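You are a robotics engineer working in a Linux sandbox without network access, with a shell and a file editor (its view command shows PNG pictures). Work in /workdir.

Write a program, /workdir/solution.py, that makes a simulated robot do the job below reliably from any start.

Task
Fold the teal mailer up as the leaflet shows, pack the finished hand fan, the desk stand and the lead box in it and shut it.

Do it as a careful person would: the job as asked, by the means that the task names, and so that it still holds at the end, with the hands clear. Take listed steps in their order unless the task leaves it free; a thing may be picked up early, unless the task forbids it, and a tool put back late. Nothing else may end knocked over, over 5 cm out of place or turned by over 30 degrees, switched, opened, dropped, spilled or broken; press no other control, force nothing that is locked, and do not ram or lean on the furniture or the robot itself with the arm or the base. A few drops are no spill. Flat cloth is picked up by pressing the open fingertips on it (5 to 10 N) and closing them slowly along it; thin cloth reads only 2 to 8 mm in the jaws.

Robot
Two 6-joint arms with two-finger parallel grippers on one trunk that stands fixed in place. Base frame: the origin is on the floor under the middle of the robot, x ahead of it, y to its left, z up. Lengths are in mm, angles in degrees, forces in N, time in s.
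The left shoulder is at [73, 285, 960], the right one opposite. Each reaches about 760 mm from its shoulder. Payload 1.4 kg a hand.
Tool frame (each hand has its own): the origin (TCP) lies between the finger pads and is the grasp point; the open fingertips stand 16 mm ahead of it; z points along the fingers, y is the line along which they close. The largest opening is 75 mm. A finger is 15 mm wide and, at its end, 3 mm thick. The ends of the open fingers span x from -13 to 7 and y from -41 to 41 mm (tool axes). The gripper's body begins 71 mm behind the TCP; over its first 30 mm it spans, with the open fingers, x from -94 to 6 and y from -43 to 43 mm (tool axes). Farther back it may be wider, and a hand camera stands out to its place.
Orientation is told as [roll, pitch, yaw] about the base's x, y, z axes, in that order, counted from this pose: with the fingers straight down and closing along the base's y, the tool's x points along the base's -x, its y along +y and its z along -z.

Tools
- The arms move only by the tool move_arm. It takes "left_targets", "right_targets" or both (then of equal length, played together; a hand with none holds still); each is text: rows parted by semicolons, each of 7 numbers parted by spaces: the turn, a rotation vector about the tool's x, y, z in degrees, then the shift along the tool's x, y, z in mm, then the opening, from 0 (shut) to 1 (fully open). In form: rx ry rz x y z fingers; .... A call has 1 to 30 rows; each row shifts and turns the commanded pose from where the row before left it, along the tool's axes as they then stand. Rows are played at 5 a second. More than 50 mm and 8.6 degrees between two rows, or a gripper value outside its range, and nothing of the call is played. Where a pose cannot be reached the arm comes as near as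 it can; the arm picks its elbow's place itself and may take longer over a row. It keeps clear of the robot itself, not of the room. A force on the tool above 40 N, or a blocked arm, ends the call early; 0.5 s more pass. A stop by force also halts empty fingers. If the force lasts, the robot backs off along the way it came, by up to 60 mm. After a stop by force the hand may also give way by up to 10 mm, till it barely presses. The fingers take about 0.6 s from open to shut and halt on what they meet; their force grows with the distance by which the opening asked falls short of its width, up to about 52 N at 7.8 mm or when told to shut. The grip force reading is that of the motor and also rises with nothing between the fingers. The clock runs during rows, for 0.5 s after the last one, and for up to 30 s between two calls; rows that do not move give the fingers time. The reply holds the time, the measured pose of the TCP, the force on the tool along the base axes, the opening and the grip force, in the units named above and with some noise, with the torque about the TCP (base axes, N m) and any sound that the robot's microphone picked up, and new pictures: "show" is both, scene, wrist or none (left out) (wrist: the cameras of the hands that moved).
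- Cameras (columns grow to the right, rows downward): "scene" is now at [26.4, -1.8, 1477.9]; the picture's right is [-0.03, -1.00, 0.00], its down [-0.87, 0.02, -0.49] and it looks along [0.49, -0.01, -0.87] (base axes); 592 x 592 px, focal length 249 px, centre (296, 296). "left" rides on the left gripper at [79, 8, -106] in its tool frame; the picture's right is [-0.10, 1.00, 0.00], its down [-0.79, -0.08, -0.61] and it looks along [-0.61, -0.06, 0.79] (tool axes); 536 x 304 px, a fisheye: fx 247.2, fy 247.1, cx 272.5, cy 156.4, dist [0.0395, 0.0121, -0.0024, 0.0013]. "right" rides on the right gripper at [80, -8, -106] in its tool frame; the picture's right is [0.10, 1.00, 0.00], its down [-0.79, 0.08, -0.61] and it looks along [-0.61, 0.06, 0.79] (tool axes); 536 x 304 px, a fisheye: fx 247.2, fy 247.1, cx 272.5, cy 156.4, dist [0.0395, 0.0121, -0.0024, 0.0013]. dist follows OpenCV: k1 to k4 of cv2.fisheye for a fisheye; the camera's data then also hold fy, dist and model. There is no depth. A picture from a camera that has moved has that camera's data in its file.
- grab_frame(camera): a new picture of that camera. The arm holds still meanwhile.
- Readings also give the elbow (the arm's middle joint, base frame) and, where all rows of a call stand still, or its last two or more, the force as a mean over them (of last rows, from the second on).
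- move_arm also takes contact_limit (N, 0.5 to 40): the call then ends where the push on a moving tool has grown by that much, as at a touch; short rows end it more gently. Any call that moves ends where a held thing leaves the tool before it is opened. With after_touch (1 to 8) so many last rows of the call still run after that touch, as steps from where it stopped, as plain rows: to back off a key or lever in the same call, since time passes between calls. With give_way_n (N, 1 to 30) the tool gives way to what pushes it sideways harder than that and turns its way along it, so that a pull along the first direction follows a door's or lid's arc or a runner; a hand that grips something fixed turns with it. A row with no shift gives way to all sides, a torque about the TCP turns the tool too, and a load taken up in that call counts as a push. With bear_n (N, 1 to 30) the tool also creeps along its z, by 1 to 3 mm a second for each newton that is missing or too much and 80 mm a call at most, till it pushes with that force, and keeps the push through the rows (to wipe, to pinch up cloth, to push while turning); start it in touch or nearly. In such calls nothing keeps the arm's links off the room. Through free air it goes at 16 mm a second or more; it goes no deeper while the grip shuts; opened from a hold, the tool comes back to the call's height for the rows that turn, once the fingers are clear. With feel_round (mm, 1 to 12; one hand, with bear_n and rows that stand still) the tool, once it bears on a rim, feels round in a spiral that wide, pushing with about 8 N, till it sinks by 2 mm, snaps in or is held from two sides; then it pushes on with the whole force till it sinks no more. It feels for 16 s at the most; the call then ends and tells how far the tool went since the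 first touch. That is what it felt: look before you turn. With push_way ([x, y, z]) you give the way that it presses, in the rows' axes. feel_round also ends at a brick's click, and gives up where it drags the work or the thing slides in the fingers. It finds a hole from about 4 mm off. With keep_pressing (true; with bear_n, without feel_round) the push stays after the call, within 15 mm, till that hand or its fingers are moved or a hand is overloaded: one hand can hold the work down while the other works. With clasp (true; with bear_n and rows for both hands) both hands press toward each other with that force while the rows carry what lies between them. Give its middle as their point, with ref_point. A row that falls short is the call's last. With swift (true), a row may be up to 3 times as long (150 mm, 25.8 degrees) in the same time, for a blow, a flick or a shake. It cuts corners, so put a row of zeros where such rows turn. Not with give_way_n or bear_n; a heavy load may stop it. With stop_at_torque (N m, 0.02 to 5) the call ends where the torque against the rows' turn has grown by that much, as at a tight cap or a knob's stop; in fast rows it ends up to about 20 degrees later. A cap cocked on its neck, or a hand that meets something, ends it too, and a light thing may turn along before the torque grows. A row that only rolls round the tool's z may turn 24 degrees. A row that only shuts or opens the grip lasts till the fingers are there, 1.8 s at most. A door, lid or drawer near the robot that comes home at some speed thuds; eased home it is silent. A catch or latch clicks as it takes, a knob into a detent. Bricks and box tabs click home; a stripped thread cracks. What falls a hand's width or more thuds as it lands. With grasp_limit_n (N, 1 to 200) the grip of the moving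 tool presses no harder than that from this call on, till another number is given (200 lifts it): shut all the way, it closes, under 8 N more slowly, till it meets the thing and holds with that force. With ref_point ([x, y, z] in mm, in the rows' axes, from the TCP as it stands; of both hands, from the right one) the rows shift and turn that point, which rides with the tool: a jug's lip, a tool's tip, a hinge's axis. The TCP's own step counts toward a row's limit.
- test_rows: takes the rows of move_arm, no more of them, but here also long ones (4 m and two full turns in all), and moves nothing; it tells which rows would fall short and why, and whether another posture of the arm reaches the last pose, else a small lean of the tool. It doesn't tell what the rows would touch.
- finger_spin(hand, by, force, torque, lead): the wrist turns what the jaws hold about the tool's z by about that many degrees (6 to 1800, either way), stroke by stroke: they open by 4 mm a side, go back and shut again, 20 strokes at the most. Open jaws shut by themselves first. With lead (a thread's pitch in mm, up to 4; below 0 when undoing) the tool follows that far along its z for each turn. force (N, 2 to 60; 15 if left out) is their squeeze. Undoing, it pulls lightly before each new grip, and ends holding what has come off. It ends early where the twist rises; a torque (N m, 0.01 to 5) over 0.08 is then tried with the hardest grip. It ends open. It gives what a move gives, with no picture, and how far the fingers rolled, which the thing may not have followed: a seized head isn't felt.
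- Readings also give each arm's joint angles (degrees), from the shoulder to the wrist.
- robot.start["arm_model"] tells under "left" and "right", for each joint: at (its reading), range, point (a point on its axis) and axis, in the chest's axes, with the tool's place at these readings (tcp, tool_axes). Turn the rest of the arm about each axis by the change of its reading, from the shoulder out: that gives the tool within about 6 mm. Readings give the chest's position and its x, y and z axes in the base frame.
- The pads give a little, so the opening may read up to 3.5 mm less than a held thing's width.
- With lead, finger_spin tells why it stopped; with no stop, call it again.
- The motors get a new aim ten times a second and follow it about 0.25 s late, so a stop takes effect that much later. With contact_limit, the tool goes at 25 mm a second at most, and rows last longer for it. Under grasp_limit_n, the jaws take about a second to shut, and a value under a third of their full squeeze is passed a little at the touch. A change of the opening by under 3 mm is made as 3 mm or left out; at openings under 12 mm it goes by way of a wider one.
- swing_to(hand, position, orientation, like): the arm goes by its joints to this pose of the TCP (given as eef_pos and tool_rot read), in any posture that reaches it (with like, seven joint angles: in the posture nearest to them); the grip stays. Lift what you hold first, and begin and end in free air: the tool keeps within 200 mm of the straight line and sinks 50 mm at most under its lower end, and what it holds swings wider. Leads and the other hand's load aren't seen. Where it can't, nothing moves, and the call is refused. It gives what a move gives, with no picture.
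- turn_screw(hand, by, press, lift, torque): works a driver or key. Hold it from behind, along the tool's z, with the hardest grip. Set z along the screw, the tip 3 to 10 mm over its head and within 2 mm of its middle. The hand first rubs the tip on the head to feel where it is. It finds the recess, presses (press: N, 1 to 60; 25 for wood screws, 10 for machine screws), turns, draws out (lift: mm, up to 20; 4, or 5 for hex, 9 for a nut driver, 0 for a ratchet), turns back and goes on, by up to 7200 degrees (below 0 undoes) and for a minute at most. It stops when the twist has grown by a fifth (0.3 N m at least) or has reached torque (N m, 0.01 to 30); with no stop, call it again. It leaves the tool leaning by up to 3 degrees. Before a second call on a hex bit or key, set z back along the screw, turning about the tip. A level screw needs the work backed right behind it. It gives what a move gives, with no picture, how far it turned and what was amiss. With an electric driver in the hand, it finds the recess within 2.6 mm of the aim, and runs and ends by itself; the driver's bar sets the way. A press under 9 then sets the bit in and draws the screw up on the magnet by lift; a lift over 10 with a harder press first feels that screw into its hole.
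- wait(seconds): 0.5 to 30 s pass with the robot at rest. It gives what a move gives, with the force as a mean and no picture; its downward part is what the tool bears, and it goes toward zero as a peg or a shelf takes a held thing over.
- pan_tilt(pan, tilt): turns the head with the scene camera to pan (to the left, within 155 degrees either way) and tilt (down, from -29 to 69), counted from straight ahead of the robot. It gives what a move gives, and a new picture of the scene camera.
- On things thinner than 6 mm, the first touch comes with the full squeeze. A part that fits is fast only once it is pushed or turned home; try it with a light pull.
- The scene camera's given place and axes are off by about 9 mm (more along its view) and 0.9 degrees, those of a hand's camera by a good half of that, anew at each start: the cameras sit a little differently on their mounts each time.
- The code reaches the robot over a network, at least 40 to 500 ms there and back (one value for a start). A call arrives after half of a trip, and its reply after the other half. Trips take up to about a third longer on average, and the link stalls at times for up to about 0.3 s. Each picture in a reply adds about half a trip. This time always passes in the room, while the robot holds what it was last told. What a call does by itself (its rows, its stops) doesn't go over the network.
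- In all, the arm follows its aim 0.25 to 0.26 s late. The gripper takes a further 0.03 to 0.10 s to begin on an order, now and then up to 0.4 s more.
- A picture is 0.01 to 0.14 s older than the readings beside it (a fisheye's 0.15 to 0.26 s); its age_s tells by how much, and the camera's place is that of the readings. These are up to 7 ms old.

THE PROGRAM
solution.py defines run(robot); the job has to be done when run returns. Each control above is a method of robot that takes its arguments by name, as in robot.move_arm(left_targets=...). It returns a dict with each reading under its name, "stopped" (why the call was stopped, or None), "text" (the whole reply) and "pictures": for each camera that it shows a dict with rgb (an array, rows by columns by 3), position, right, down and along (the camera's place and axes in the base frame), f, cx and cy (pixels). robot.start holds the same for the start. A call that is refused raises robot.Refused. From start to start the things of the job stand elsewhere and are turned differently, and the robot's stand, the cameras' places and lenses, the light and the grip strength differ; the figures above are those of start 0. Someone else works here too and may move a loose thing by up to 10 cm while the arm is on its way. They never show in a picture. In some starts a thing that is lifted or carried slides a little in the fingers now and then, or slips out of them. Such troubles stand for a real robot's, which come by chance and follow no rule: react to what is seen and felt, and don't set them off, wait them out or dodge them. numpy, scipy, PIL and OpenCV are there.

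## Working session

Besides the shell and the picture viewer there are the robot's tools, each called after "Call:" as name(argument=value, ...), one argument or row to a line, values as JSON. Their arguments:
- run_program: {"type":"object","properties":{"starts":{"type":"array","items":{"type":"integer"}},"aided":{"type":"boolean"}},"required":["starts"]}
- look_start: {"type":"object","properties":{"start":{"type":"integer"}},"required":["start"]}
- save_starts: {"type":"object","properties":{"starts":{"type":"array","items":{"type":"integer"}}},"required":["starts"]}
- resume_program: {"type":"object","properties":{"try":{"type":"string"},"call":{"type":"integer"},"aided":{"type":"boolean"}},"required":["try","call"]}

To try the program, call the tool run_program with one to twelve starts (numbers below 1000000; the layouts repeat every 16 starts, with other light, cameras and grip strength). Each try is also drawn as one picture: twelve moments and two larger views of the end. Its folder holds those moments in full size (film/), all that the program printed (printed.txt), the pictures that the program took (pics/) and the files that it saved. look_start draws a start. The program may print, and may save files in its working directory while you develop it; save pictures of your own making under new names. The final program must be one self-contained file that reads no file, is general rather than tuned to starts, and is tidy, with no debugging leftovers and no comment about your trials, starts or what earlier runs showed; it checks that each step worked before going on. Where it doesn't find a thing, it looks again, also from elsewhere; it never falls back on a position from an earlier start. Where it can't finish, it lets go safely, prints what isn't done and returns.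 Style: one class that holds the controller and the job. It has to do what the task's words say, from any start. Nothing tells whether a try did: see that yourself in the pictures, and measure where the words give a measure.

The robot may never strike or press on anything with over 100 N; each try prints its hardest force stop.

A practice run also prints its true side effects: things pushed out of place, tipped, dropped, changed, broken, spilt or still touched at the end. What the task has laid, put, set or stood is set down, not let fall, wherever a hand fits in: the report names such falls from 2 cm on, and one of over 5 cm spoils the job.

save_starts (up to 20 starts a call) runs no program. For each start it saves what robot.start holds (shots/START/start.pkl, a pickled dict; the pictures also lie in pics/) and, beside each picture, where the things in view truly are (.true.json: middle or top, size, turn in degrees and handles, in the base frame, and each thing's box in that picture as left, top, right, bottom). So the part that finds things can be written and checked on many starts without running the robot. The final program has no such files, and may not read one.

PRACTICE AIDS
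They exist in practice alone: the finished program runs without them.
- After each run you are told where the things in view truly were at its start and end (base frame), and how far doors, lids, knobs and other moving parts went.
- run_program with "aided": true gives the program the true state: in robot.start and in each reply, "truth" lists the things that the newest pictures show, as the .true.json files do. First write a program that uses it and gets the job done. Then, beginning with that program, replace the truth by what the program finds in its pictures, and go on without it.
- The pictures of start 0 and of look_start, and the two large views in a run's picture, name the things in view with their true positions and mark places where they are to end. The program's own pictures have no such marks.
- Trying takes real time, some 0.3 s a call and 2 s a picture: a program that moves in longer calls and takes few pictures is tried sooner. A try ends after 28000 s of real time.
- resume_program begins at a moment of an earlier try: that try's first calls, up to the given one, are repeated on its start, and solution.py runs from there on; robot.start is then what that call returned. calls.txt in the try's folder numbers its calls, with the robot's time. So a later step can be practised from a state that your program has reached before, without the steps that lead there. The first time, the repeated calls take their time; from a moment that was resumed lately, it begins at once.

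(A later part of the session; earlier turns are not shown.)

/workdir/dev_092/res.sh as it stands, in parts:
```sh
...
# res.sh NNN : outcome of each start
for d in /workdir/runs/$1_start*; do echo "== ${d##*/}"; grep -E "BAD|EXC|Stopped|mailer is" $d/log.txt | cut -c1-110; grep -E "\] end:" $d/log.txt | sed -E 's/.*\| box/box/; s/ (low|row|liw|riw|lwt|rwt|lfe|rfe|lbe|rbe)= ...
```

```bash
cd /workdir; for s in 39 44 49; do echo "=== $s"; tail -42 runs/093_start$s/log.txt | cut -c1-175; done
```

```text
=== 39
[414] off: l [-37.3 128.5 208.4] e=[ 0.1 -1.5 -1.6] r=1.0 F=[ 2.2 -1.8  0.8] o=54.1
  locate[418] d= [-2.5 -3.7] 0.1 q 0.46 0.03  | box 429 -18 741 -10 0 fw=91 lwing=88 low=90 lwt=81 l=64 riw=94 rwing=88 row=90 rwt=85 tf=54  tabl=105.7,0.6 tabr=105.9,0.1
  locate[418] d= [ 1.1 -3.9] 0.8 q 0.63 0.06 lid=64-11 flap=54+24 | box 429 -18 741 -10 0 fw=91 lwing=88 low=90 lwt=81 l=64 riw=94 rwing=88 row=90 rwt=85 tf=54  tabl=105.7,0.6
[418] side view: l [-54.6 198.  112.1] e=[ 2.   0.7 -2.9] r=0.8 F=[-0.4 -0.2  1.4] o=75.1
[420] A: l [-62.8   6.2 115.1] e=[-10.5   5.4 -11.1] r=3.1 F=[ 3.3 -2.  -0.1] o=54.1
[425] 60 [117.  65.] [ 80.  -18.3  31.8] [ 0.3  0.4 -2.  -4.4  1.6  0. ]: l [-51.6  10.3  79.6] e=[-6.4 10.3 -9. ] r=3.0 F=[-7.1  2.4 -0.2] o=51.7
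[429] 63 [117.  65.] [ 79.9 -20.9  31.4] [ 0.6  0.  -2.  -7.  -0.6 -0.5]: l [-52.1   7.3  78.9] e=[-5.8  7.3 -3.9] r=1.9 F=[-8.6  3.7  0.6] o=51.7
[433] 66 [119.  68.] [ 79.2 -22.4  31.3] [ 0.2  0.3 -1.  -7.  -0.9 -0.5]: l [-54.7   4.7  73.1] e=[-7.7  4.7 -3.8] r=2.0 F=[-12.9   5.4   8.8] o=51.7
[437] 69 [121.  70.] [ 79.2 -23.9  31.4] [-0.2  1.  -1.1 -7.  -0.4 -1.2]: l [-56.3   4.1  67.6] e=[-9.   4.1 -3.4] r=2.1 F=[-16.    5.8  12. ] o=51.7
[441] 72 [115.  72.] [ 82.7 -28.8  31.4] [-0.4  1.6 -0.3 -7.  -1.6 -0. ]: l [-50.4   4.5  64.8] e=[-3.   4.5 -0.2] r=1.4 F=[-14.7   5.6  20.7] o=51.3
[442] turned: l [ 3.7  3.4 82. ] e=[ 6.3  3.4 -4.5] r=2.2 F=[-3.   1.6  1.9] o=71.7
[444] pressed: l [-4.2  5.6 74.1] e=[1.8 5.6 5.6] r=1.9 F=[-0.6  0.1 14.2] o=74.5
[446] off: l [-38.2 129.7 209.5] e=[-0.7 -0.3 -0.5] r=0.8 F=[ 3.4 -1.   0.8] o=53.7
  locate[450] d= [-1.1  1.5] 0.4 q 0.46 0.04  | box 452 -25 741 -19 0 fw=91 lwing=88 low=90 lwt=81 l=65 riw=94 row=90 rwt=85 tf=54  tabl=105.7,0.6 tabr=105.8,0.1
  locate[450] d= [-0.  -1.7] 0.3 q 0.61 0.04 lid=65-8 flap=54+17 | box 452 -25 741 -19 0 fw=91 lwing=88 low=90 lwt=81 l=65 riw=94 row=90 rwt=85 tf=54  tabl=105.7,0.6 tabr=105.
[450] side view: l [-50.8 211.  112.4] e=[-0.5  0.1 -2.6] r=0.9 F=[-3.4 -0.1 -0.7] o=74.5
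[452] A: l [-66.5   5.  109.7] e=[-10.5   4.   -8.7] r=2.9 F=[ 3.  -1.  -0.5] o=53.7
[457] 64 [118.  67.] [ 81.8 -19.2  31.3] [ 0.1 -0.  -1.2 -6.6 -0.8 -0.4]: l [-53.3   6.2  74.4] e=[-6.8  6.2 -7.1] r=1.9 F=[-11.6   5.2   4.3] o=51.3
[461] 66 [115.  67.] [ 83.9 -21.2  31.6] [ 0.4 -0.  -2.  -7.  -1.7 -0.4]: l [-50.6   4.5  75.1] e=[-3.7  4.5 -2.3] r=1.3 F=[-9.6  5.  -0.3] o=51.3
[465] 68 [117.  68.] [ 83.3 -22.2  31.4] [ 0.5  1.  -1.1 -7.  -1.4 -1.1]: l [-52.5   1.6  72.5] e=[-5.2  1.6 -0.7] r=1.4 F=[-11.    3.2  12. ] o=51.3
[469] 70 [119.  70.] [ 81.4 -23.2  31.6] [ 0.2  1.5 -1.  -7.  -2.  -0.4]: l [-54.7   3.8  68. ] e=[-7.3  3.8 -1.1] r=1.6 F=[-16.8   6.1  13.1] o=51.3
[473] 72 [117.  72.] [ 83.7 -26.9  31.5] [ 0.4  2.   0.1 -7.  -1.8 -0.8]: l [-52.3   3.   65.4] e=[-4.9  3.   0.4] r=1.7 F=[-14.    3.7  19.7] o=51.3
[474] turned: l [ 4.   1.2 81.1] e=[ 6.6  1.2 -5.5] r=2.3 F=[-2.5  2.2  3.2] o=72.4
[476] pressed: l [-4.8  3.1 73.6] e=[1.2 3.1 5. ] r=1.5 F=[ 2.3 -1.5  9.3] o=74.8
[478] off: l [-34.3 132.3 205.4] e=[ 3.1  2.3 -4.6] r=0.8 F=[ 3.6 -1.   1.2] o=54.1
  locate[482] d= [1.8 2.1] -1.0 q 0.52 0.04  | box 473 -34 741 -28 0 fw=91 lwing=88 low=90 lwt=81 l=61 riw=94 rwing=88 row=90 rwt=85 tf=56  tabl=105.7,0.6 tabr=105.9,0.1
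  locate[482] d= [-0.6 -2.3] -0.8 q 0.64 0.06 lid=61-3 flap=56+6 | box 473 -34 741 -28 0 fw=91 lwing=88 low=90 lwt=81 l=61 riw=94 rwing=88 row=90 rwt=85 tf=56  tabl=105.7,0.6 
[482] side view: l [-53.4 215.1 111.6] e=[-0.6  3.5 -3.4] r=0.9 F=[-4.3 -1.9 -0.6] o=75.1
[484] A: l [-65.5   4.3 113. ] e=[-9.4  3.3 -5.1] r=2.3 F=[ 2.9 -0.   0.1] o=54.1
[489] 64 [120.  67.] [ 81.6 -18.7  31.7] [ 0.2 -1.1 -1.2 -6.4 -2.6 -0.3]: l [-54.8   4.8  73.9] e=[-8.4  4.8 -7.3] r=1.9 F=[-8.3  2.7 -1.5] o=51.7
[493] 66 [114.  66.] [ 86.3 -21.2  31.7] [ 0.7 -0.5 -2.  -7.  -2.4 -0.7]: l [-49.3   2.4  75.8] e=[-2.4  2.4 -1.4] r=0.8 F=[-13.3   3.9   2.2] o=51.7
[497] 68 [116.  67.] [ 84.5 -22.   31.7] [ 1.2  0.2 -1.2 -7.  -2.4 -0.7]: l [-50.7   4.8  75.4] e=[-3.4  4.8  2.3] r=1.2 F=[-14.    5.7   8.2] o=51.7
[501] 70 [116.  69.] [ 85.  -23.4  31.9] [ 1.2  1.4 -1.  -7.  -4.4 -0.7]: l [-51.1   3.3  70.1] e=[-3.7  3.3  1. ] r=1.4 F=[-11.1   5.   14.1] o=51.7
[505] 72 [118.  71.] [ 84.  -24.8  31.7] [ 1.3  2.  -0.3 -7.  -4.  -0.7]: l [-53.8   1.   66.5] e=[-6.4  1.   1.5] r=1.3 F=[-14.9   5.8  11.1] o=51.3
[506] turned: l [ 2.8  2.9 83.4] e=[ 5.4  2.9 -3.2] r=5.4 F=[-3.5  1.2  1.6] o=71.7
[508] pressed: l [-3.7  2.9 73.6] e=[2.3 2.9 5. ] r=4.9 F=[1.7 0.1 6.9] o=74.8
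[510] off: l [-36.8 131.  205.9] e=[-0.1  1.  -4.1] r=1.6 F=[-1.1  0.2 -2.5] o=53.7
at RuntimeError('the lid does not stay shut') ['do_job:1896', 'shut:1872', 'shut_lid:1666']
Stopped: the lid does not stay shut. Not done: tuck in the wings and the flap and shut the lid.
[517 943s] end: l [-448.4  293.4  202.8] e=[-3.  -3.1 -1.2] r=1.0 F=[1.7 1.1 1.4] o=74.8 | box 485 -44 741 -38 0 riw=94 rwing=88 row=90 rwt=85  tabl=105.7,0.6 tabr=105.8,0.1
   items {' fan': (-21, -1, 25, -88, 0), 'tand': (-59, 40, 16, 127, 0), ' box': (44, -46, 14, 90, 0)}
== MARK end call 517 t 943.1
=== 44
[426] turned: l [ 0.2 -3.  95.8] e=[ 2.8 -3.   9.3] r=1.4 F=[-0.   2.2  2.5] o=71.7
[428] pressed: l [-10.2   1.9  73.3] e=[-4.2  1.9  4.7] r=1.6 F=[ 1.4 -1.3 10.1] o=74.6
[430] off: l [-25.9 126.8 217.8] e=[-1.5 -3.2  7.8] r=1.5 F=[ 2.1 -1.2  0.5] o=53.7
  locate[434] d= [-2.4  0.1] -0.8 q 0.46 0.03  | box 410 -28 741 3 0 fw=91 liw=100 lwing=88 low=90 lwt=80 l=64 rfe=90 riw=99 rwing=88 row=90 rwt=80 tf=60  tabl=105.9,0.7 tabr=
  locate[434] d= [-2.9 -0.9] -0.8 q 0.61 0.03 lid=64-5 flap=60+8 | box 410 -28 741 3 0 fw=91 liw=100 lwing=88 low=90 lwt=80 l=64 rfe=90 riw=99 rwing=88 row=90 rwt=80 tf=60  ta
[434] side view: l [-20.9 210.1 120.7] e=[-5.4 -2.   5.7] r=2.0 F=[-0.3 -0.5  0.3] o=74.7
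[436] A: l [-70.4   3.6 118.1] e=[-13.3   2.4   2.5] r=3.7 F=[ 2.2 -2.6 -0.5] o=53.7
[441] 65 [114.  66.] [ 83.3 -13.8  38. ] [-0.5  1.3  0.9 -7.   3.6 -1.3]: l [-49.    6.7  76.2] e=[-2.2  6.7 -2.7] r=1.9 F=[-9.8  4.5  7.3] o=51.7
[445] 67 [112.  68.] [ 83.8 -14.2  38.2] [-1.   1.   0.4 -7.   2.6 -1.3]: l [-47.1  10.3  72.5] e=[ 0.  10.3 -2.9] r=2.2 F=[-9.   3.4  1. ] o=51.8
[449] 68 [115.  70.] [ 82.8 -15.4  38.2] [-0.7  1.9  0.2 -7.   3.6 -1.3]: l [-50.6   8.8  68.2] e=[-3.3  8.8 -3.8] r=2.1 F=[-11.2   6.    7.5] o=51.5
[453] 70 [116.  72.] [ 81.4 -16.5  38.3] [-1.5  2.   0.3 -7.   2.7 -1.3]: l [-51.4   9.8  64.9] e=[-3.9  9.8 -3.6] r=2.2 F=[-14.1   5.   10.6] o=51.6
[457] 72 [120.  73.] [ 79.5 -17.1  38.4] [-1.4  2.   1.3 -7.   4.9 -1.3]: l [-55.1   9.3  63.1] e=[-7.7  9.3 -1.9] r=2.4 F=[-13.6   3.6   9.7] o=51.4
[458] turned: l [-5.6  2.1 90.5] e=[-3.   2.1  4. ] r=1.2 F=[-0.7  2.1  2.1] o=71.7
[460] pressed: l [-15.    5.9  73. ] e=[-9.   5.9  4.5] r=2.8 F=[ 0.8 -0.6  9.9] o=74.5
[462] off: l [-36.6 125.9 218.3] e=[-1.8 -4.1  8.3] r=1.8 F=[ 2.  -2.3  0.9] o=53.7
  locate[466] d= [-3.3  1.1] 0.1 q 0.45 0.03  | box 421 -25 741 -7 0 fw=91 liw=100 lwing=88 low=90 lwt=80 l=65 riw=99 row=90 rwt=80 tf=57  tabl=105.8,0.8 tabr=105.9,0.6
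  locate[466] d= [-4.8 -1.8] 0.1 q 0.61 0.04 lid=65-4 flap=57+8 | box 421 -25 741 -7 0 fw=91 liw=100 lwing=88 low=90 lwt=80 l=65 riw=99 row=90 rwt=80 tf=57  tabl=105.8,0.8 tab
[466] side view: l [-42.4 206.3 120.6] e=[-4.3 -3.6  5.6] r=2.0 F=[ 1.2 -0.5  1.3] o=74.7
[468] A: l [-74.1   4.2 114.3] e=[-15.3   2.9   3.3] r=4.2 F=[ 1.8 -1.3 -1.1] o=53.7
[473] 67 [113.  68.] [ 86.4 -12.9  39. ] [-0.4  1.9  0.5 -7.   3.1 -1.5]: l [-48.1   7.9  72. ] e=[-0.9  7.9 -2.8] r=2.6 F=[-11.9   3.6   7.9] o=51.6
[477] 68 [115.  69.] [ 84.2 -13.4  38.9] [-0.9  1.9  0.4 -7.   0.4  0.1]: l [-50.1   5.2  70.3] e=[-2.8  5.2 -2. ] r=1.6 F=[-11.7   4.3   6.9] o=51.8
[481] 70 [119.  71.] [ 81.9 -14.1  39.2] [-0.7  2.   1.4 -7.   2.7 -2.6]: l [-54.2   5.2  66.6] e=[-6.8  5.2 -3.2] r=1.8 F=[-12.2   3.1   8.1] o=51.6
[485] 71 [116.  72.] [ 82.2 -15.   39.2] [-1.4  2.   0.2 -7.   3.5 -1.3]: l [-51.7   7.8  65.1] e=[-4.3  7.8 -2.3] r=2.1 F=[-13.8   3.6   8.4] o=51.7
[489] 72 [115.  72.] [ 81.7 -17.1  39.2] [-1.   2.   0.8 -7.   3.9 -1.9]: l [-50.8   8.7  64.7] e=[-3.4  8.7 -0.3] r=2.1 F=[-10.5   0.4  12.2] o=51.3
[490] turned: l [-9.1 -0.3 91.1] e=[-6.5 -0.3  4.5] r=1.2 F=[-2.1  2.4  1.7] o=71.6
[492] pressed: l [-15.9   2.2  73.1] e=[-9.9  2.2  4.5] r=2.7 F=[ 0.4  0.3 10.5] o=74.4
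[494] off: l [-38.2 127.2 215.8] e=[-2.4 -2.8  5.8] r=1.7 F=[ 1.7 -0.8  0.8] o=53.6
  locate[498] d= [-0.6  2.5] -0.3 q 0.5 0.03  | box 431 -24 741 -14 0 fw=91 liw=100 lwing=88 low=90 lwt=80 l=62 riw=99 row=90 rwt=80 tf=57  tabl=105.8,0.8 tabr=105.8,0.7
  locate[498] d= [-3.9 -1.2] -0.8 q 0.63 0.03 lid=62-4 flap=57+5 | box 431 -24 741 -14 0 fw=91 liw=100 lwing=88 low=90 lwt=80 l=62 riw=99 row=90 rwt=80 tf=57  tabl=105.8,0.8 t
[498] side view: l [-40.9 206.7 120.2] e=[-6.9 -2.8  5.2] r=2.2 F=[-0.8  0.4  0.9] o=74.6
[500] A: l [-70.3   2.1 119.8] e=[-13.8   1.    2.7] r=4.2 F=[ 3.4 -0.7  0.1] o=53.6
[505] 64 [113.  66.] [ 87.8 -12.5  39. ] [-0.7  1.6  0.7 -6.2  3.3 -0.8]: l [-47.8   5.5  76.2] e=[-1.2  5.5 -4. ] r=1.7 F=[-10.8   2.2   6.3] o=51.8
[509] 66 [114.  68.] [ 85.3 -13.   39. ] [ 0.   1.5  0.7 -7.   2.2 -0.8]: l [-49.3   7.2  73.3] e=[-2.3  7.2 -3.2] r=2.1 F=[-9.1  3.7 -0.3] o=51.5
[513] 68 [118.  70.] [ 83.1 -14.3  39.2] [ 0.   2.   0.6 -7.   0.1 -0.8]: l [-53.6   4.7  68.6] e=[-6.3  4.7 -4.1] r=2.1 F=[-11.6   4.1   7.5] o=51.5
[517] 70 [120.  72.] [ 82.2 -15.2  39.3] [-0.2  2.   0.6 -7.   1.7 -0.8]: l [-55.9   4.6  64.4] e=[-8.4  4.6 -4.4] r=2.2 F=[-14.1   3.3   9.5] o=51.5
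[521] 72 [123.  73.] [ 80.  -16.   39.5] [-0.8  2.   0.9 -7.   2.3 -0.8]: l [-58.2   5.9  61.8] e=[-10.8   5.9  -3.2] r=2.5 F=[-14.6   3.7  10.5] o=51.4
[523] off: l [-36.9 124.7 214.4] e=[-1.7 -5.3  4.4] r=2.2 F=[ 2.1 -1.   0.7] o=54.0
at RuntimeError('the lid does not stay shut') ['do_job:1896', 'shut:1872', 'shut_lid:1666']
Stopped: the lid does not stay shut. Not done: tuck in the wings and the flap and shut the lid.
[530 882s] end: l [-310.6  395.5  216.8] e=[-0.   0.7 12.8] r=2.0 F=[0.5 0.3 0.7] o=75.0 | box 451 -27 741 -23 0 riw=99 rwing=88 row=90 rwt=80  tabl=105.8,0.8 tabr=105.8,0.7
   items {' fan': (-24, 1, 25, -90, 0), 'tand': (-6, 54, 16, -60, 0), ' box': (43, -43, 14, -89, 0)}
== MARK end call 530 t 881.5
=== 49
aside lead box (0, -25, 0) [ 648.4 -294.5  740. ] [ 448. -292.  740.] 0
  spot[315] lead box right [ 643.8 -294.5   -0.8] d= [ 0.8 -1.1] 0.2 q 0.78 0.03
  spot[318] lead box right [ 645.8 -293.2   -0.6] d= [2.8 0.2] 0.4 q 0.79 0.03
[322] shut: r [ 283.5 -333.3    5. ] e=[ 3.5  3.1 -2. ] r=1.1 F=[2.6 0.8 1.9] o=41.9
  seat[326] lead box [ 6.3 -2.  -1.6] q 0.73 0.03 d= [-0.4 -1.4 -0.8] tilt 1
  spot[332] lead box right [ 449.  -290.8   -0.7] d= [ 4.  -0.4] 0.3 q 0.78 0.04
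[332] aside: r [  57.5 -343.5   76. ] e=[-6.8  1.3 -2.9] r=1.4 F=[ 1.7 -0.7 -0.2] o=75.1
  spot[335] lead box right [ 447.5 -289.9   -0.8] d= [2.4 0.5] 0.2 q 0.78 0.03
  spot[338] lead box right [ 444.6 -290.2   -1.4] d= [-0.4  0.2] -0.4 q 0.8 0.03
[340] shut: r [  81.4 -340.7    6. ] e=[-2.3  1.  -1. ] r=0.6 F=[-1.6  1.   0.1] o=41.9
  locate[343] d= [0. 1.] 0.0 q 0.88 0.04  | box 379 54 741 -3 0 fw=89 liw=99 lwt=80 riw=98 rwing=2 row=90 rwt=81  tabr=105.9,0.6
  seat[345] lead box [ 1.  -0.4  1.2] q 0.8 0.02 d= [-0.5 -0.2  0. ] tilt 1
[349] over: r [  9.9 -50.7  63.5] e=[-1.  -4.4 -2.2] r=1.3 F=[ 2.3  1.8 -1.2] o=35.1
   items {' fan': (126, 349, 22, -90, 0), 'tand': (30, 52, 16, -91, 0), ' box': (-18, -299, 55, 91, 1)}
[351] down: r [ 37.2 -49.2  14.4] e=[-1.7 -2.8 -3.3] r=0.7 F=[-2.1 -2.2  1.8] o=35.1
  locate[354] d= [0.1 1.2] -0.6 q 0.83 0.05  | box 382 54 741 -2 0 fw=89 liw=99 lwt=80 riw=98 rwing=2 row=90 rwt=81  tabr=105.9,0.6
  spot[354] lead box scene [428.5  10.6  87.7] d= [ 3.5 -0. ] -0.3 q 0.75 0.1
   items {' fan': (129, 347, 22, -91, 0), 'tand': (30, 52, 16, -92, 0), ' box': (43, -43, 14, 90, 0)}
  spot[357] hand fan left [528.3 398.3 -92.8] d= [3.3 1.7] 0.2 q 0.73 0.02
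  spot[360] hand fan left [527.1 397.8 -93.3] d= [2.1 1.2] -0.3 q 0.66 0.03
[364] shut: l [129.8 347.5   7.5] e=[0.2 1.2 0.5] r=0.7 F=[0.3 0.1 0.3] o=41.8
  locate[367] d= [0.1 1.1] -0.6 q 0.83 0.05  | box 382 54 741 -2 0 fw=89 liw=99 low=90 lwt=80 riw=98 rwing=2 row=90 rwt=81  tabl=105.9,0.7 tabr=105.9,0.6
  seat[369] hand fan [-2.2 -1.1  0.1] q 0.65 0.05 d= [-2.2  0.3  1.2] tilt 1
[373] over: l [-11.3  -0.2  99.5] e=[ 0.  -0.4 -1.2] r=0.4 F=[ 0.6 -3.3 -2.3] o=41.8
   items {' fan': (-10, 299, 61, -89, 1), 'tand': (30, 52, 16, -92, 0), ' box': (43, -43, 14, 90, 0)}
[375] down: l [-17.   -0.8  28.1] e=[-0.  -1.  19.2] r=1.9 F=[-5.6 -0.6 12.1] o=41.9
  locate[377] d= [0.3 1.3] -0.6 q 0.83 0.05  | box 382 54 741 -2 0 bw=89 fw=89 liw=99 low=90 lwt=80 riw=98 rwing=2 row=90 rwt=81  tabl=105.9,0.7 tabr=105.9,0.6
  seat[379] hand fan [-1.9 -1.9 -9.3] q 0.7 0.04 d= [-1.1  0.3  0.5] tilt 9
[383] over: l [-9.2 -3.4 99.3] e=[ 1.7 -2.9  0.2] r=0.7 F=[-0.1 -0.1 -3.6] o=41.8
   items {' fan': (-16, 294, 64, -92, 9), 'tand': (30, 53, 16, -92, 0), ' box': (43, -43, 14, 90, 0)}
[385] down: l [-14.5  -4.6  23.2] e=[ 2.5 -4.1 16. ] r=1.6 F=[-4.1  0.3 11.6] o=41.8
  locate[387] d= [0.1 1.3] -0.6 q 0.83 0.05  | box 382 54 741 -2 0 fw=89 liw=99 low=90 lwt=80 riw=98 rwing=2 row=90 rwt=81  tabl=105.9,0.7 tabr=105.9,0.6
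  seat[389] hand fan [ -0.9  -1.4 -10.9] q 0.82 0.02 d= [-0.2  1.9 -0.2] tilt 11
[393] over: l [-11.9  -1.2  96.4] e=[-1.1  1.3 -2.1] r=0.5 F=[ 0.6 -0.9 -1.3] o=41.8
   items {' fan': (-20, 294, 61, -92, 11), 'tand': (28, 59, 16, -94, 0), ' box': (43, -43, 14, 90, 0)}
[395] down: l [-12.9  -8.7  21.2] e=[ 4.1 -6.2 14.7] r=1.7 F=[-4.4  0.5 14.2] o=41.8
  seat[400] hand fan [ 0.  -0.8 -9.7] q 0.91 0.02 d= [-2.9  1.6 -0.7] tilt 10
at RuntimeError('the left hand cannot reach [502. 417. 787.]') ['do_job:1896', 'pack_things:1859', 'pack:1469', 'lay:1451', 'put_down:1379', 'move:432', 'aim:445', 'joints_for
Stopped: the left hand cannot reach [502. 417. 787.]. Not done: pack the desk stand, the lead box and the hand fan; tuck in the wings and the flap and shut the lid.
[406 692s] end: l [110.  337.3   8.4] e=[-0.  0.  0.] r=0.1 F=[-1.4 -0.2  3. ] o=74.9 | box 381 54 741 -2 0 fw=89 liw=99 low=90 lwt=80 riw=98 rwing=2 row=90 rwt=81  tabl=105.9
   items {' fan': (124, 344, 22, -92, 0), 'tand': (26, 65, 16, -96, 0), ' box': (43, -43, 14, 90, 0)}
== MARK end call 406 t 691.9
```

```bash
cd /workdir; for s in 39 44 43; do echo "=== $s"; awk '/MARK pack_things/{f=1} f{print} /\] off:/{if(f)exit}' runs/093_start$s/log.txt | sed -E 's/ (low|row|liw|riw|lwt|rwt|lfe|rfe|lbe|rbe|tabl|tabr)=[-0-9.,]+//g' | cut -c1-170; grep items runs/093_start$s/log.txt | tail -2 | head -1;  grep -B1 -A1 "at 40 N" runs/093_start$s/log.txt | cut -c1-200; done
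```

```text
=== 39
== MARK pack_things call 341 t 629.2
  locate[343] d= [ 0.4 -1.2] -0.8 q 0.69 0.05  | box 383 40 741 0 0 fw=89 
[346] side wall: r [ -34.  -112.4   35.7] e=[-4.  -2.4 -4.3] r=1.2 F=[-0.5 -0.4  1. ] o=8.8
  locate[349] d= [ 0.9 -2.4] 0.2 q 0.59 0.04  | box 433 -19 741 2 0 bw=89 fw=89 
  locate[352] d= [ 1.  -2.3] 0.1 q 0.59 0.04 lid=-1+3 flap=0-1 | box 433 -19 741 2 0 bw=89 fw=89 
[355] flap: l [ 60.3  57.9 213. ] e=[-1.1 -0.1 -2.2] r=0.4 F=[1.5 2.2 2.5] o=2.0
[357] held: l [ 89.   59.8 179.6] e=[ 2.7  1.8 -0.3] r=1.0 F=[-3.  -1.3  2.7] o=2.0
  locate[361] d= [ 1.  -2.8] -0.9 q 0.48 0.05 lid=2+3 flap=67-0 | box 433 -19 741 3 0 bw=90 fw=89 tf=67 
== MARK flap call 363 t 682.3
  locate[365] d= [ 0.8 -1.8] -0.3 q 0.61 0.06 left_wing=-0+2 right_wing=0+2 lid=2+4 | box 430 -22 741 2 0 tf=67 
[368] wings: l [ 61.1 136.9 134.6] e=[-2.4  1.  -1.9] r=0.5 F=[-0.6  2.   4.3] o=2.0
        r [  62.3 -138.4  130.4] e=[-0.6 -2.5 -6.1] r=1.1 F=[ 1.8 -2.5  0.3] o=2.0
[371] held: l [ 32.8  86.2 134.6] e=[ 1.4 -3.7 -1.4] r=1.1 F=[-0.4  1.6  2.5] o=2.0
        r [  28.5 -125.9  124. ] e=[ -7.5  -3.9 -12. ] r=3.1 F=[ 1.2  0.1 -1.4] o=2.0
[374] held: l [ 29.3 122.5 127.7] e=[-4.4  3.9 -8.3] r=1.4 F=[ 1.9 -1.2 -3.8] o=2.0
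        r [ 28.9 -85.9 130.3] e=[-2.5  4.  -5.7] r=1.5 F=[-1.6 -1.3  1.5] o=2.0
  locate[378] d= [ 1.1 -2.4] -0.5 q 0.61 0.05 left_wing=59+6 right_wing=63+5 lid=2+3 | box 430 -27 741 3 0 lwing=59 rwing=63 tf=67 
== MARK wings call 378 t 721.9
[380] in: l [ 23.1  94.9 148.9] e=[-4.7 -6.8 -0.8] r=1.3 F=[-5.2  2.4  0.4] o=54.7
        r [ 24.1 -91.7 147.9] e=[-3.7  9.9 -1.9] r=3.6 F=[-4.5 -1.4  0.2] o=54.7
[381] 20: l [-11.   91.7 137. ] e=[-15.1  -9.9   2.6] r=3.7 F=[2.7 1.5 0.9] o=39.4
        r [-10.1 -91.4 137.9] e=[-14.2  10.1   3.5] r=4.1 F=[ 3.9 -2.9  1.7] o=39.1
[382] 42: l [-35.4  91.9 107.8] e=[-18.5  -9.6   0.9] r=4.7 F=[ 1.6  1.7 -0.3] o=39.4
        r [-34.5 -92.3 108.5] e=[-17.7   9.2   1.6] r=5.0 F=[ 1.5 -3.4  3. ] o=39.4
[384] 66: l [-37.8  91.7  67.4] e=[-12.1  -2.7  -4.4] r=2.5 F=[-0.9  1.1  2.9] o=39.4
        r [-38.1 -92.   68.4] e=[-12.4   2.4  -3.3] r=2.5 F=[-1.6 -2.   4.3] o=39.4
  locate[387] d= [-1.5 -1.8] -0.5 q 0.65 0.06 left_wing=86-0 right_wing=63+26 lid=33-1 flap=66+1 | box 410 -30 741 3 0 fw=90 lwing=86 l=33 tf=66 
== MARK wings in call 387 t 748.5
  locate[391] d= [-1.4 -1.9] -0.5 q 0.65 0.06  | box 410 -30 741 3 0 fw=90 lwing=86 l=33 rwing=86 tf=66 
  locate[391] d= [ 1.  -3.2] 0.3 q 0.81 0.04 lid=33-4 flap=66+1 | box 410 -30 741 3 0 fw=90 lwing=86 l=33 rwing=86 tf=66 
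[391] side view: l [ -9.9 216.2 113. ] e=[-0.7 -0.6 -2. ] r=0.5 F=[-0.5  1.   0.1] o=74.5
[393] A: l [-36.9   5.  152.9] e=[-2.3  5.  -1. ] r=1.0 F=[-0.4  0.6  1.9] o=53.7
[398] 47 [117.  47.] [ 79.2 -13.   43.6] [-0.2 -0.5 -2.  -3.   1.4 -0.6]: l [-42.2  -4.1 114.2] e=[-4.6 -4.1  1.8] r=1.2 F=[-10.2   3.6   3.2] o=51.3
[402] 53 [110.  52.] [ 80.6 -13.4  43.5] [-0.7 -0.8 -1.6 -4.6  3.8 -0.6]: l [-40.   -0.6 101.7] e=[ 2.  -0.6  0.6] r=0.8 F=[-10.4   3.8   2.7] o=51.3
[404] 60 [111.  60.] [ 80.4 -14.1  43.4] [-0.3 -0.9 -1.6 -6.2  3.8 -0.6]: l [-44.6   0.3  88.4] e=[ 0.5  0.3 -0.9] r=0.7 F=[-6.8 -0.5  1.9] o=51.3
[408] 66 [106.  63.] [ 80.7 -15.6  43.7] [-1.  -0.2 -1.1 -5.3  4.7 -1.1]: l [-40.3   2.4  80.5] e=[6.6 2.4 3.3] r=1.9 F=[-10.7   3.7   5.2] o=51.3
[412] 72 [104.  64.] [ 83.1 -18.3  43.6] [-1.6  2.  -0.7 -4.1  3.1 -1.1]: l [-38.9 -11.1  78.3] e=[  8.5 -11.1  13.3] r=3.5 F=[-15.1   2.1  15.8] o=51.3
[414] off: l [-37.3 128.5 208.4] e=[ 0.1 -1.5 -1.6] r=1.0 F=[ 2.2 -1.8  0.8] o=54.1
   items {' fan': (-18, -1, 25, -90, 0), 'tand': (38, 48, 16, 86, 0), ' box': (43, -44, 14, 89, 0)}
[231] squeezed: r [ -25.8 -109.6   22. ] e=[-3.8  0.4 -2. ] r=1.6 F=[1.7 1.7 2.3] o=8.2
  # 233 heard: click, click stopped in row 2 (right hand):  at 40 N ; 
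[234] pressed 13 2: r [ -24.4 -108.8    7.1] e=[ 1.5  1.1 -0.6] r=0.7 F=[-0.2  0.5  0.3] o=9.2
=== 44
== MARK pack_things call 358 t 592.6
  locate[360] d= [0.3 0.8] -0.3 q 0.69 0.05  | box 381 -47 741 -1 0 fw=89 
[363] side wall: r [ -30.5 -109.8   38.7] e=[-0.5  0.2 -1.3] r=0.5 F=[-2.7 -2.1  0.3] o=8.7
  locate[366] d= [ 0.6 -0.7] -0.1 q 0.57 0.04  | box 434 -24 741 1 0 bw=89 fw=89 
  locate[369] d= [ 0.7 -0.6] -0.0 q 0.57 0.04 lid=1+2 flap=0-2 | box 434 -24 741 1 0 bw=89 fw=89 
[372] flap: l [ 55.9  55.4 220.4] e=[-3.1 -2.6  5.3] r=1.3 F=[-1.2  0.3  3.6] o=2.1
[374] held: l [ 84.5  57.2 177.7] e=[-1.7 -0.8 -2.1] r=3.6 F=[-4.4  0.2  3.5] o=2.1
  locate[378] d= [ 1.3 -0.1] -0.7 q 0.49 0.04 lid=-1+3 flap=65+1 | box 434 -24 741 2 0 bw=89 fw=89 tf=65 
== MARK flap call 380 t 642.6
  locate[382] d= [0.3 0.4] 0.1 q 0.64 0.05 left_wing=-1+1 right_wing=-1+1 lid=-1+2 | box 434 -24 741 1 0 tf=65 
[385] wings: l [ 59.9 133.8 141.7] e=[-4.2 -2.1  5.2] r=1.5 F=[-0.9  2.1  4.3] o=2.1
        r [  63.  -135.8  132.8] e=[-1.4  0.  -3.7] r=0.9 F=[ 2.6 -2.8  0.3] o=2.1
[388] held: l [ 25.3  88.3 142.1] e=[-6.1 -1.6  6.1] r=1.5 F=[-0.6  2.9  0.9] o=2.1
        r [  29.5 -122.7  127.6] e=[-6.5 -0.7 -8.4] r=2.4 F=[ 1.7  0.4 -2.3] o=2.1
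[391] held: l [ 25.7 120.2 136.8] e=[-8.   1.6  0.9] r=2.7 F=[ 2.3 -1.  -3.4] o=2.1
        r [ 31.1 -87.  135. ] e=[-0.3  2.8 -0.9] r=0.5 F=[-0.1 -1.5  2.1] o=2.1
  locate[395] d= [1.  0.3] 0.2 q 0.63 0.05 left_wing=58+4 right_wing=65+5 lid=-0+2 | box 430 -30 741 4 0 lwing=58 rwing=65 tf=65 
== MARK wings call 395 t 680.4
[397] in: l [ 17.4  91.3 160.6] e=[-10.4 -10.4  10.9] r=2.5 F=[-3.8  2.  -0.8] o=54.9
        r [ 27.2 -90.  151.5] e=[-0.6 11.7  1.8] r=5.3 F=[-4.8 -0.7 -0.2] o=55.1
[398] 20: l [-13.8  89.8 148.9] e=[-17.9 -11.8  14.5] r=5.1 F=[2.6 2.4 0.6] o=38.5
        r [ -6.9 -89.6 139.8] e=[-11.   12.    5.4] r=3.8 F=[ 2.  -2.2  1.3] o=39.4
[399] 42: l [-42.5  90.4 118.6] e=[-25.6 -11.2  11.7] r=6.3 F=[1.6 2.9 1. ] o=38.5
        r [-32.1 -90.4 110.2] e=[-15.3  11.1   3.3] r=4.3 F=[ 1.8 -3.2  1.5] o=39.4
[401] 66: l [-48.2  92.9  73.4] e=[-22.6  -1.4   1.7] r=4.6 F=[0.5 0.7 2.1] o=38.3
        r [-36.7 -89.9  69.3] e=[-11.1   4.5  -2.4] r=2.7 F=[-0.1 -2.1  3.7] o=39.4
  locate[404] d= [-0.1  1.1] -0.3 q 0.65 0.05 left_wing=86-0 right_wing=65+24 lid=32+1 flap=65+2 | box 414 -30 741 6 0 fw=90 lwing=86 l=32 tf=65 
== MARK wings in call 404 t 706.2
  locate[408] d= [-0.1  1.2] -0.3 q 0.66 0.05  | box 414 -30 741 6 0 fw=90 lwing=86 l=32 rwing=86 tf=65 
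  locate[408] d= [-1.5 -0.6] 0.3 q 0.76 0.04 lid=32-4 flap=65+0 | box 414 -30 741 6 0 fw=90 lwing=86 l=32 rwing=86 tf=65 
[408] side view: l [-10.  216.3 121.2] e=[-4.  -0.4  6.2] r=1.7 F=[0.1 0.3 1.5] o=74.7
[410] A: l [-40.2   0.7 160. ] e=[-5.5  0.7  6.1] r=2.1 F=[ 0.2 -0.7  1.9] o=53.8
[415] 47 [110.  48.] [ 77.7 -10.5  36.8] [-0.4 -0.5  1.1 -5.3  2.9 -1. ]: l [-37.5   5.7 108.8] e=[ 0.1  5.7 -3.7] r=1.8 F=[-7.3  3.   1.6] o=51.3
[419] 53 [113.  55.] [ 75.4 -10.8  37. ] [-0.1 -0.4  0.7 -7.   1.8 -1. ]: l [-43.7   4.   97.3] e=[-1.8  4.  -3.7] r=1.3 F=[-7.9  4.   1.9] o=51.3
[420] 60 [113.  58.] [ 73.3 -10.9  37. ] [-0.1 -0.4  0.7 -7.   1.8 -1. ]: l [-46.2   2.1  91.4] e=[-1.1  2.1  2.1] r=1.1 F=[-3.6 -0.7  2.7] o=51.3
[421] 66 [111.  63.] [ 73.2 -11.   37.1] [-0.1 -0.4  0.7 -7.   1.8 -1. ]: l [-45.7   0.5  81.1] e=[1.2 0.5 3.9] r=0.8 F=[-3.1 -0.6  2.5] o=51.1
[425] 72 [104.  67.] [ 72.7 -11.1  37.2] [ 1.   1.5  0.9 -1.7  0.4 -1. ]: l [-39.   -6.7  73.9] e=[ 8.5 -6.7  8.9] r=2.6 F=[-3.3  1.4  5.3] o=51.4
[426] turned: l [ 0.2 -3.  95.8] e=[ 2.8 -3.   9.3] r=1.4 F=[-0.   2.2  2.5] o=71.7
[428] pressed: l [-10.2   1.9  73.3] e=[-4.2  1.9  4.7] r=1.6 F=[ 1.4 -1.3 10.1] o=74.6
[430] off: l [-25.9 126.8 217.8] e=[-1.5 -3.2  7.8] r=1.5 F=[ 2.1 -1.2  0.5] o=53.7
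   items {' fan': (-20, -1, 25, -90, 0), 'tand': (41, 52, 16, -87, 0), ' box': (43, -43, 14, -90, 0)}
  spot[319] hand fan left [716.6 293.9  37. ] d= [ 4.2 -2.3] -1.0 q 0.96 0.0
  # 323 stopped in row 4 (left hand):  at 40 N ; 
[324] shut: l [345.8 360.   13.6] e=[-2.5 -2.   4.5] r=0.6 F=[ 7.4 -0.9  0.4] o=44.4
=== 43
== MARK pack_things call 332 t 684.9
  locate[334] d= [1.1 1.1] -0.2 q 0.7 0.04  | box 386 42 741 0 0 fw=89 
[337] side wall: r [ -30.9 -111.4   39.4] e=[-0.9 -1.4 -0.6] r=0.5 F=[-2.3 -3.   1.9] o=8.6
  locate[340] d= [ 1.5 -0.7] -0.6 q 0.56 0.03  | box 435 -16 741 2 0 bw=89 fw=89 
  locate[343] d= [ 0.6 -0.6] -0.6 q 0.56 0.03 lid=-1+2 flap=-1-2 | box 436 -16 741 2 0 bw=89 fw=89 
[346] flap: l [ 61.6  57.1 209.7] e=[-0.6 -0.9 -5.5] r=0.4 F=[1.6 0.5 0. ] o=2.1
[348] held: l [ 88.8  58.1 179.1] e=[ 2.6  0.1 -0.7] r=0.5 F=[-4.7 -1.1  3. ] o=2.1
  locate[352] d= [ 0.9 -0.8] -0.5 q 0.51 0.04 lid=1+2 flap=65+1 | box 436 -16 741 2 0 bw=90 fw=89 tf=65 
== MARK flap call 354 t 742.6
  locate[356] d= [1.6 0.4] -0.5 q 0.66 0.05 left_wing=-1+2 right_wing=1+1 lid=1+3 | box 435 -16 741 2 0 tf=65 
[359] wings: l [ 62.9 133.9 135.3] e=[-0.8 -1.9 -1.2] r=0.3 F=[-0.9  1.3  3.1] o=2.1
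        r [  63.3 -136.   133.8] e=[ 0.5 -0.2 -2.7] r=0.3 F=[ 2.6 -2.3  0.3] o=2.1
[362] held: l [ 31.2  87.5 134.9] e=[-0.2 -2.4 -1. ] r=0.4 F=[-1.   2.   1.6] o=2.1
        r [  31.7 -124.5  128.2] e=[-4.3 -2.4 -7.8] r=1.7 F=[ 1.5 -0.1 -1.7] o=2.1
[365] held: l [ 29.9 120.4 128.3] e=[-3.8  1.9 -7.7] r=1.3 F=[ 1.3 -1.1 -2.1] o=2.1
        r [ 32.3 -86.1 133.9] e=[ 1.   3.8 -2. ] r=1.2 F=[-1.7 -0.8  2.3] o=2.1
  locate[369] d= [0.8 0.5] -0.2 q 0.64 0.04 left_wing=58+5 right_wing=65+4 lid=1+4 | box 435 -20 741 4 0 lwing=58 rwing=65 tf=65 
== MARK wings call 369 t 784.7
[371] in: l [ 22.4  92.1 150.7] e=[-5.4 -9.6  1. ] r=1.6 F=[-3.8  1.3  0. ] o=55.0
        r [ 24.7 -90.9 150.6] e=[-3.  10.8  0.8] r=2.3 F=[-5.7 -1.2 -1.3] o=55.4
[372] 20: l [ -9.8  91.4 138.4] e=[-13.9 -10.2   4. ] r=3.6 F=[3.1 2.2 0.3] o=39.5
        r [ -7.2 -90.  139.7] e=[-11.3  11.6   5.3] r=3.9 F=[ 2.8 -2.4  1.7] o=39.9
[373] 42: l [-34.1  89.8 109.7] e=[-17.3 -11.8   2.7] r=4.4 F=[2.3 1.7 1.5] o=39.5
        r [-32.5 -90.2 109.5] e=[-15.7  11.3   2.6] r=4.7 F=[ 2.2 -1.9  1.2] o=39.9
[375] 66: l [-37.4  89.8  66.6] e=[-11.7  -4.5  -5.1] r=2.6 F=[-0.6  1.5  2.2] o=39.5
        r [-36.3 -90.4  68.6] e=[-10.7   4.   -3.1] r=2.5 F=[-2.2 -3.1  4.2] o=39.9
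  locate[378] d= [-0.1  1. ] 0.0 q 0.64 0.05 left_wing=86-0 right_wing=86+2 lid=32-0 flap=65+1 | box 414 -21 741 4 0 fw=90 lwing=86 l=32 rwing=86 tf=65 
== MARK wings in call 378 t 812.6
  locate[382] d= [-0.  -0.4] -0.0 q 0.64 0.05  | box 414 -21 741 4 0 fw=90 lwing=86 l=32 rwing=86 tf=65 
  locate[382] d= [ 1.3 -2.4] 0.5 q 0.83 0.04 lid=32-1 flap=65+1 | box 414 -21 741 4 0 fw=90 lwing=86 l=32 rwing=86 tf=65 
[382] side view: l [ -7.9 217.2 112.6] e=[ 1.5 -1.3 -2.4] r=0.4 F=[0.2 1.4 0.8] o=75.0
[384] A: l [-36.8  -0.9 151.5] e=[-2.2 -0.9 -2.4] r=0.8 F=[-0.7  0.3  2. ] o=54.0
[389] 47 [110.  47.] [ 78.  -11.5  34.3] [-0.3 -1.7  0.3 -1.3  1.9  0. ]: l [-35.8   4.  111.3] e=[ 1.8  4.  -1.1] r=1.4 F=[-3.4 -0.6  1.8] o=51.4
[393] 53 [105.  51.] [ 74.1 -11.5  34.4] [ 1.  -0.7 -0.3  0.2 -1.8  0. ]: l [-33.8  -0.3 102. ] e=[ 8.2 -0.3  0.9] r=1.9 F=[-3.2  4.   2.1] o=51.7
[397] 60 [106.  57.] [ 72.8 -11.6  34.5] [ 1.4 -0.3  0.5 -0.9 -4.   1. ]: l [-38.1  -2.9  91.8] e=[ 7.  -2.9  2.5] r=1.9 F=[-2.   4.2  4.2] o=51.9
[398] 66 [111.  65.] [ 72.7 -11.6  34.6] [ 1.4 -0.3  0.5 -0.9 -4.   1. ]: l [-45.8  -1.2  78.9] e=[ 1.1 -1.2  1.7] r=0.5 F=[0.9 0.6 1. ] o=51.7
[399] 72 [111.  71.] [ 72.9 -11.7  34.5] [ 1.4 -0.3  0.5 -0.9 -4.   1. ]: l [-46.   -1.8  67.3] e=[ 1.4 -1.8  2.3] r=0.8 F=[-0.1 -0.9  3.6] o=51.7
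[400] turned: l [13.6 -3.7 95.1] e=[16.2 -3.7  8.5] r=4.2 F=[-0.9  2.1  5.6] o=69.7
[402] pressed: l [ 4.5 -0.4 68.5] e=[10.5 -0.4 -0.1] r=2.6 F=[ 0.3 -0.3 12.6] o=74.8
[404] off: l [-20.  128.6 210.5] e=[ 2.7 -1.4  0.5] r=0.7 F=[ 2.6 -0.7  0.1] o=53.8
   items {' fan': (-17, 1, 25, -89, 0), 'tand': (37, 55, 16, 87, 0), ' box': (43, -40, 14, 90, 0)}
```

```bash
cd /workdir; ls runs/093_start39/pics | tail -24 | tr '\n' ' '; ls runs/093_start44/pics | tail -24| tr '\n' ' '; cat dev/sheet.py
```

```text
402_scene.json 402_scene.png 416_scene.json 416_scene.png 425_scene.json 425_scene.png 427_scene.json 427_scene.png 429_left.json 429_left.png 455_scene.json 455_scene.png 457_left.json 457_left.png 488_scene.json 488_scene.png 490_left.json 490_left.png 521_scene.json 521_scene.png 523_left.json 523_left.png 559_scene.json 559_scene.png 418_scene.json 418_scene.png 432_scene.json 432_scene.png 441_scene.json 441_scene.png 443_scene.json 443_scene.png 445_left.json 445_left.png 470_scene.json 470_scene.png 472_left.json 472_left.png 503_scene.json 503_scene.png 505_left.json 505_left.png 536_scene.json 536_scene.png 538_left.json 538_left.png 571_scene.json 571_scene.png import cv2,numpy as np,glob,sys,os
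# sheet.py run cam first last [x0 y0 x1 y1 scale] 
run=sorted(glob.glob(f"/workdir/runs/{sys.argv[1]}*"))[0]; cam=sys.argv[2]
sel=sys.argv[3]
fs=sorted(glob.glob(f'{run}/pics/*_{cam}.png'),key=lambda f:int(os.path.basename(f).split('_')[0]))
num=lambda f:int(os.path.basename(f).split('_')[0])
if ':' in sel:
    a,b,*st=map(int,sel.split(':')); fs=[f for f in fs if a<=num(f)<=b][::st[0] if st else 1]
else:
    fs=[f for f in fs if num(f) in map(int,sel.split(','))]
crop=list(map(float,sys.argv[4:9])) if len(sys.argv)>4 else None
ims=[]
for f in fs:
    im=cv2.imread(f)
    if 'scene' not in f: im=cv2.rotate(im,cv2.ROTATE_180)
    if crop:
        x0,y0,x1,y1=map(int,crop[:4]); im=cv2.resize(im[y0:y1,x0:x1],None,fx=crop[4],fy=crop[4],interpolation=cv2.INTER_CUBIC)
    im=(255*(im/255.)**0.8).astype(np.uint8)
    cv2.putText(im,os.path.basename(f)[:-4],(3,14),0,0.5,(0,255,255),1); ims.append(im)
n=max(1,min(len(ims),1400//ims[0].shape[1]))
while len(ims)%n: ims.append(ims[0]*0)
out=np.vstack([np.hstack(ims[i:i+n]) for i in range(0,len(ims),n)])
cv2.imwrite('/workdir/view/'+os.environ.get('O','a')+'.png',out); print(len(fs),out.shape)
```

```bash
cd /workdir; python3 dev/sheet.py 093_start39 left 429,457,490 0 0 536 304 1.3; cp view/a.png view/b.png; python3 dev/sheet.py 093_start44 left 445,472,505 0 0 536 304 1.3; python3 -c "
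import cv2,numpy as np
cv2.imwrite('/workdir/view/a.png',np.vstack([cv2.imread('/workdir/view/b.png'),cv2.imread('/workdir/view/a.png')]))"
```

```text
3 (790, 1394, 3)
3 (790, 1394, 3)
```

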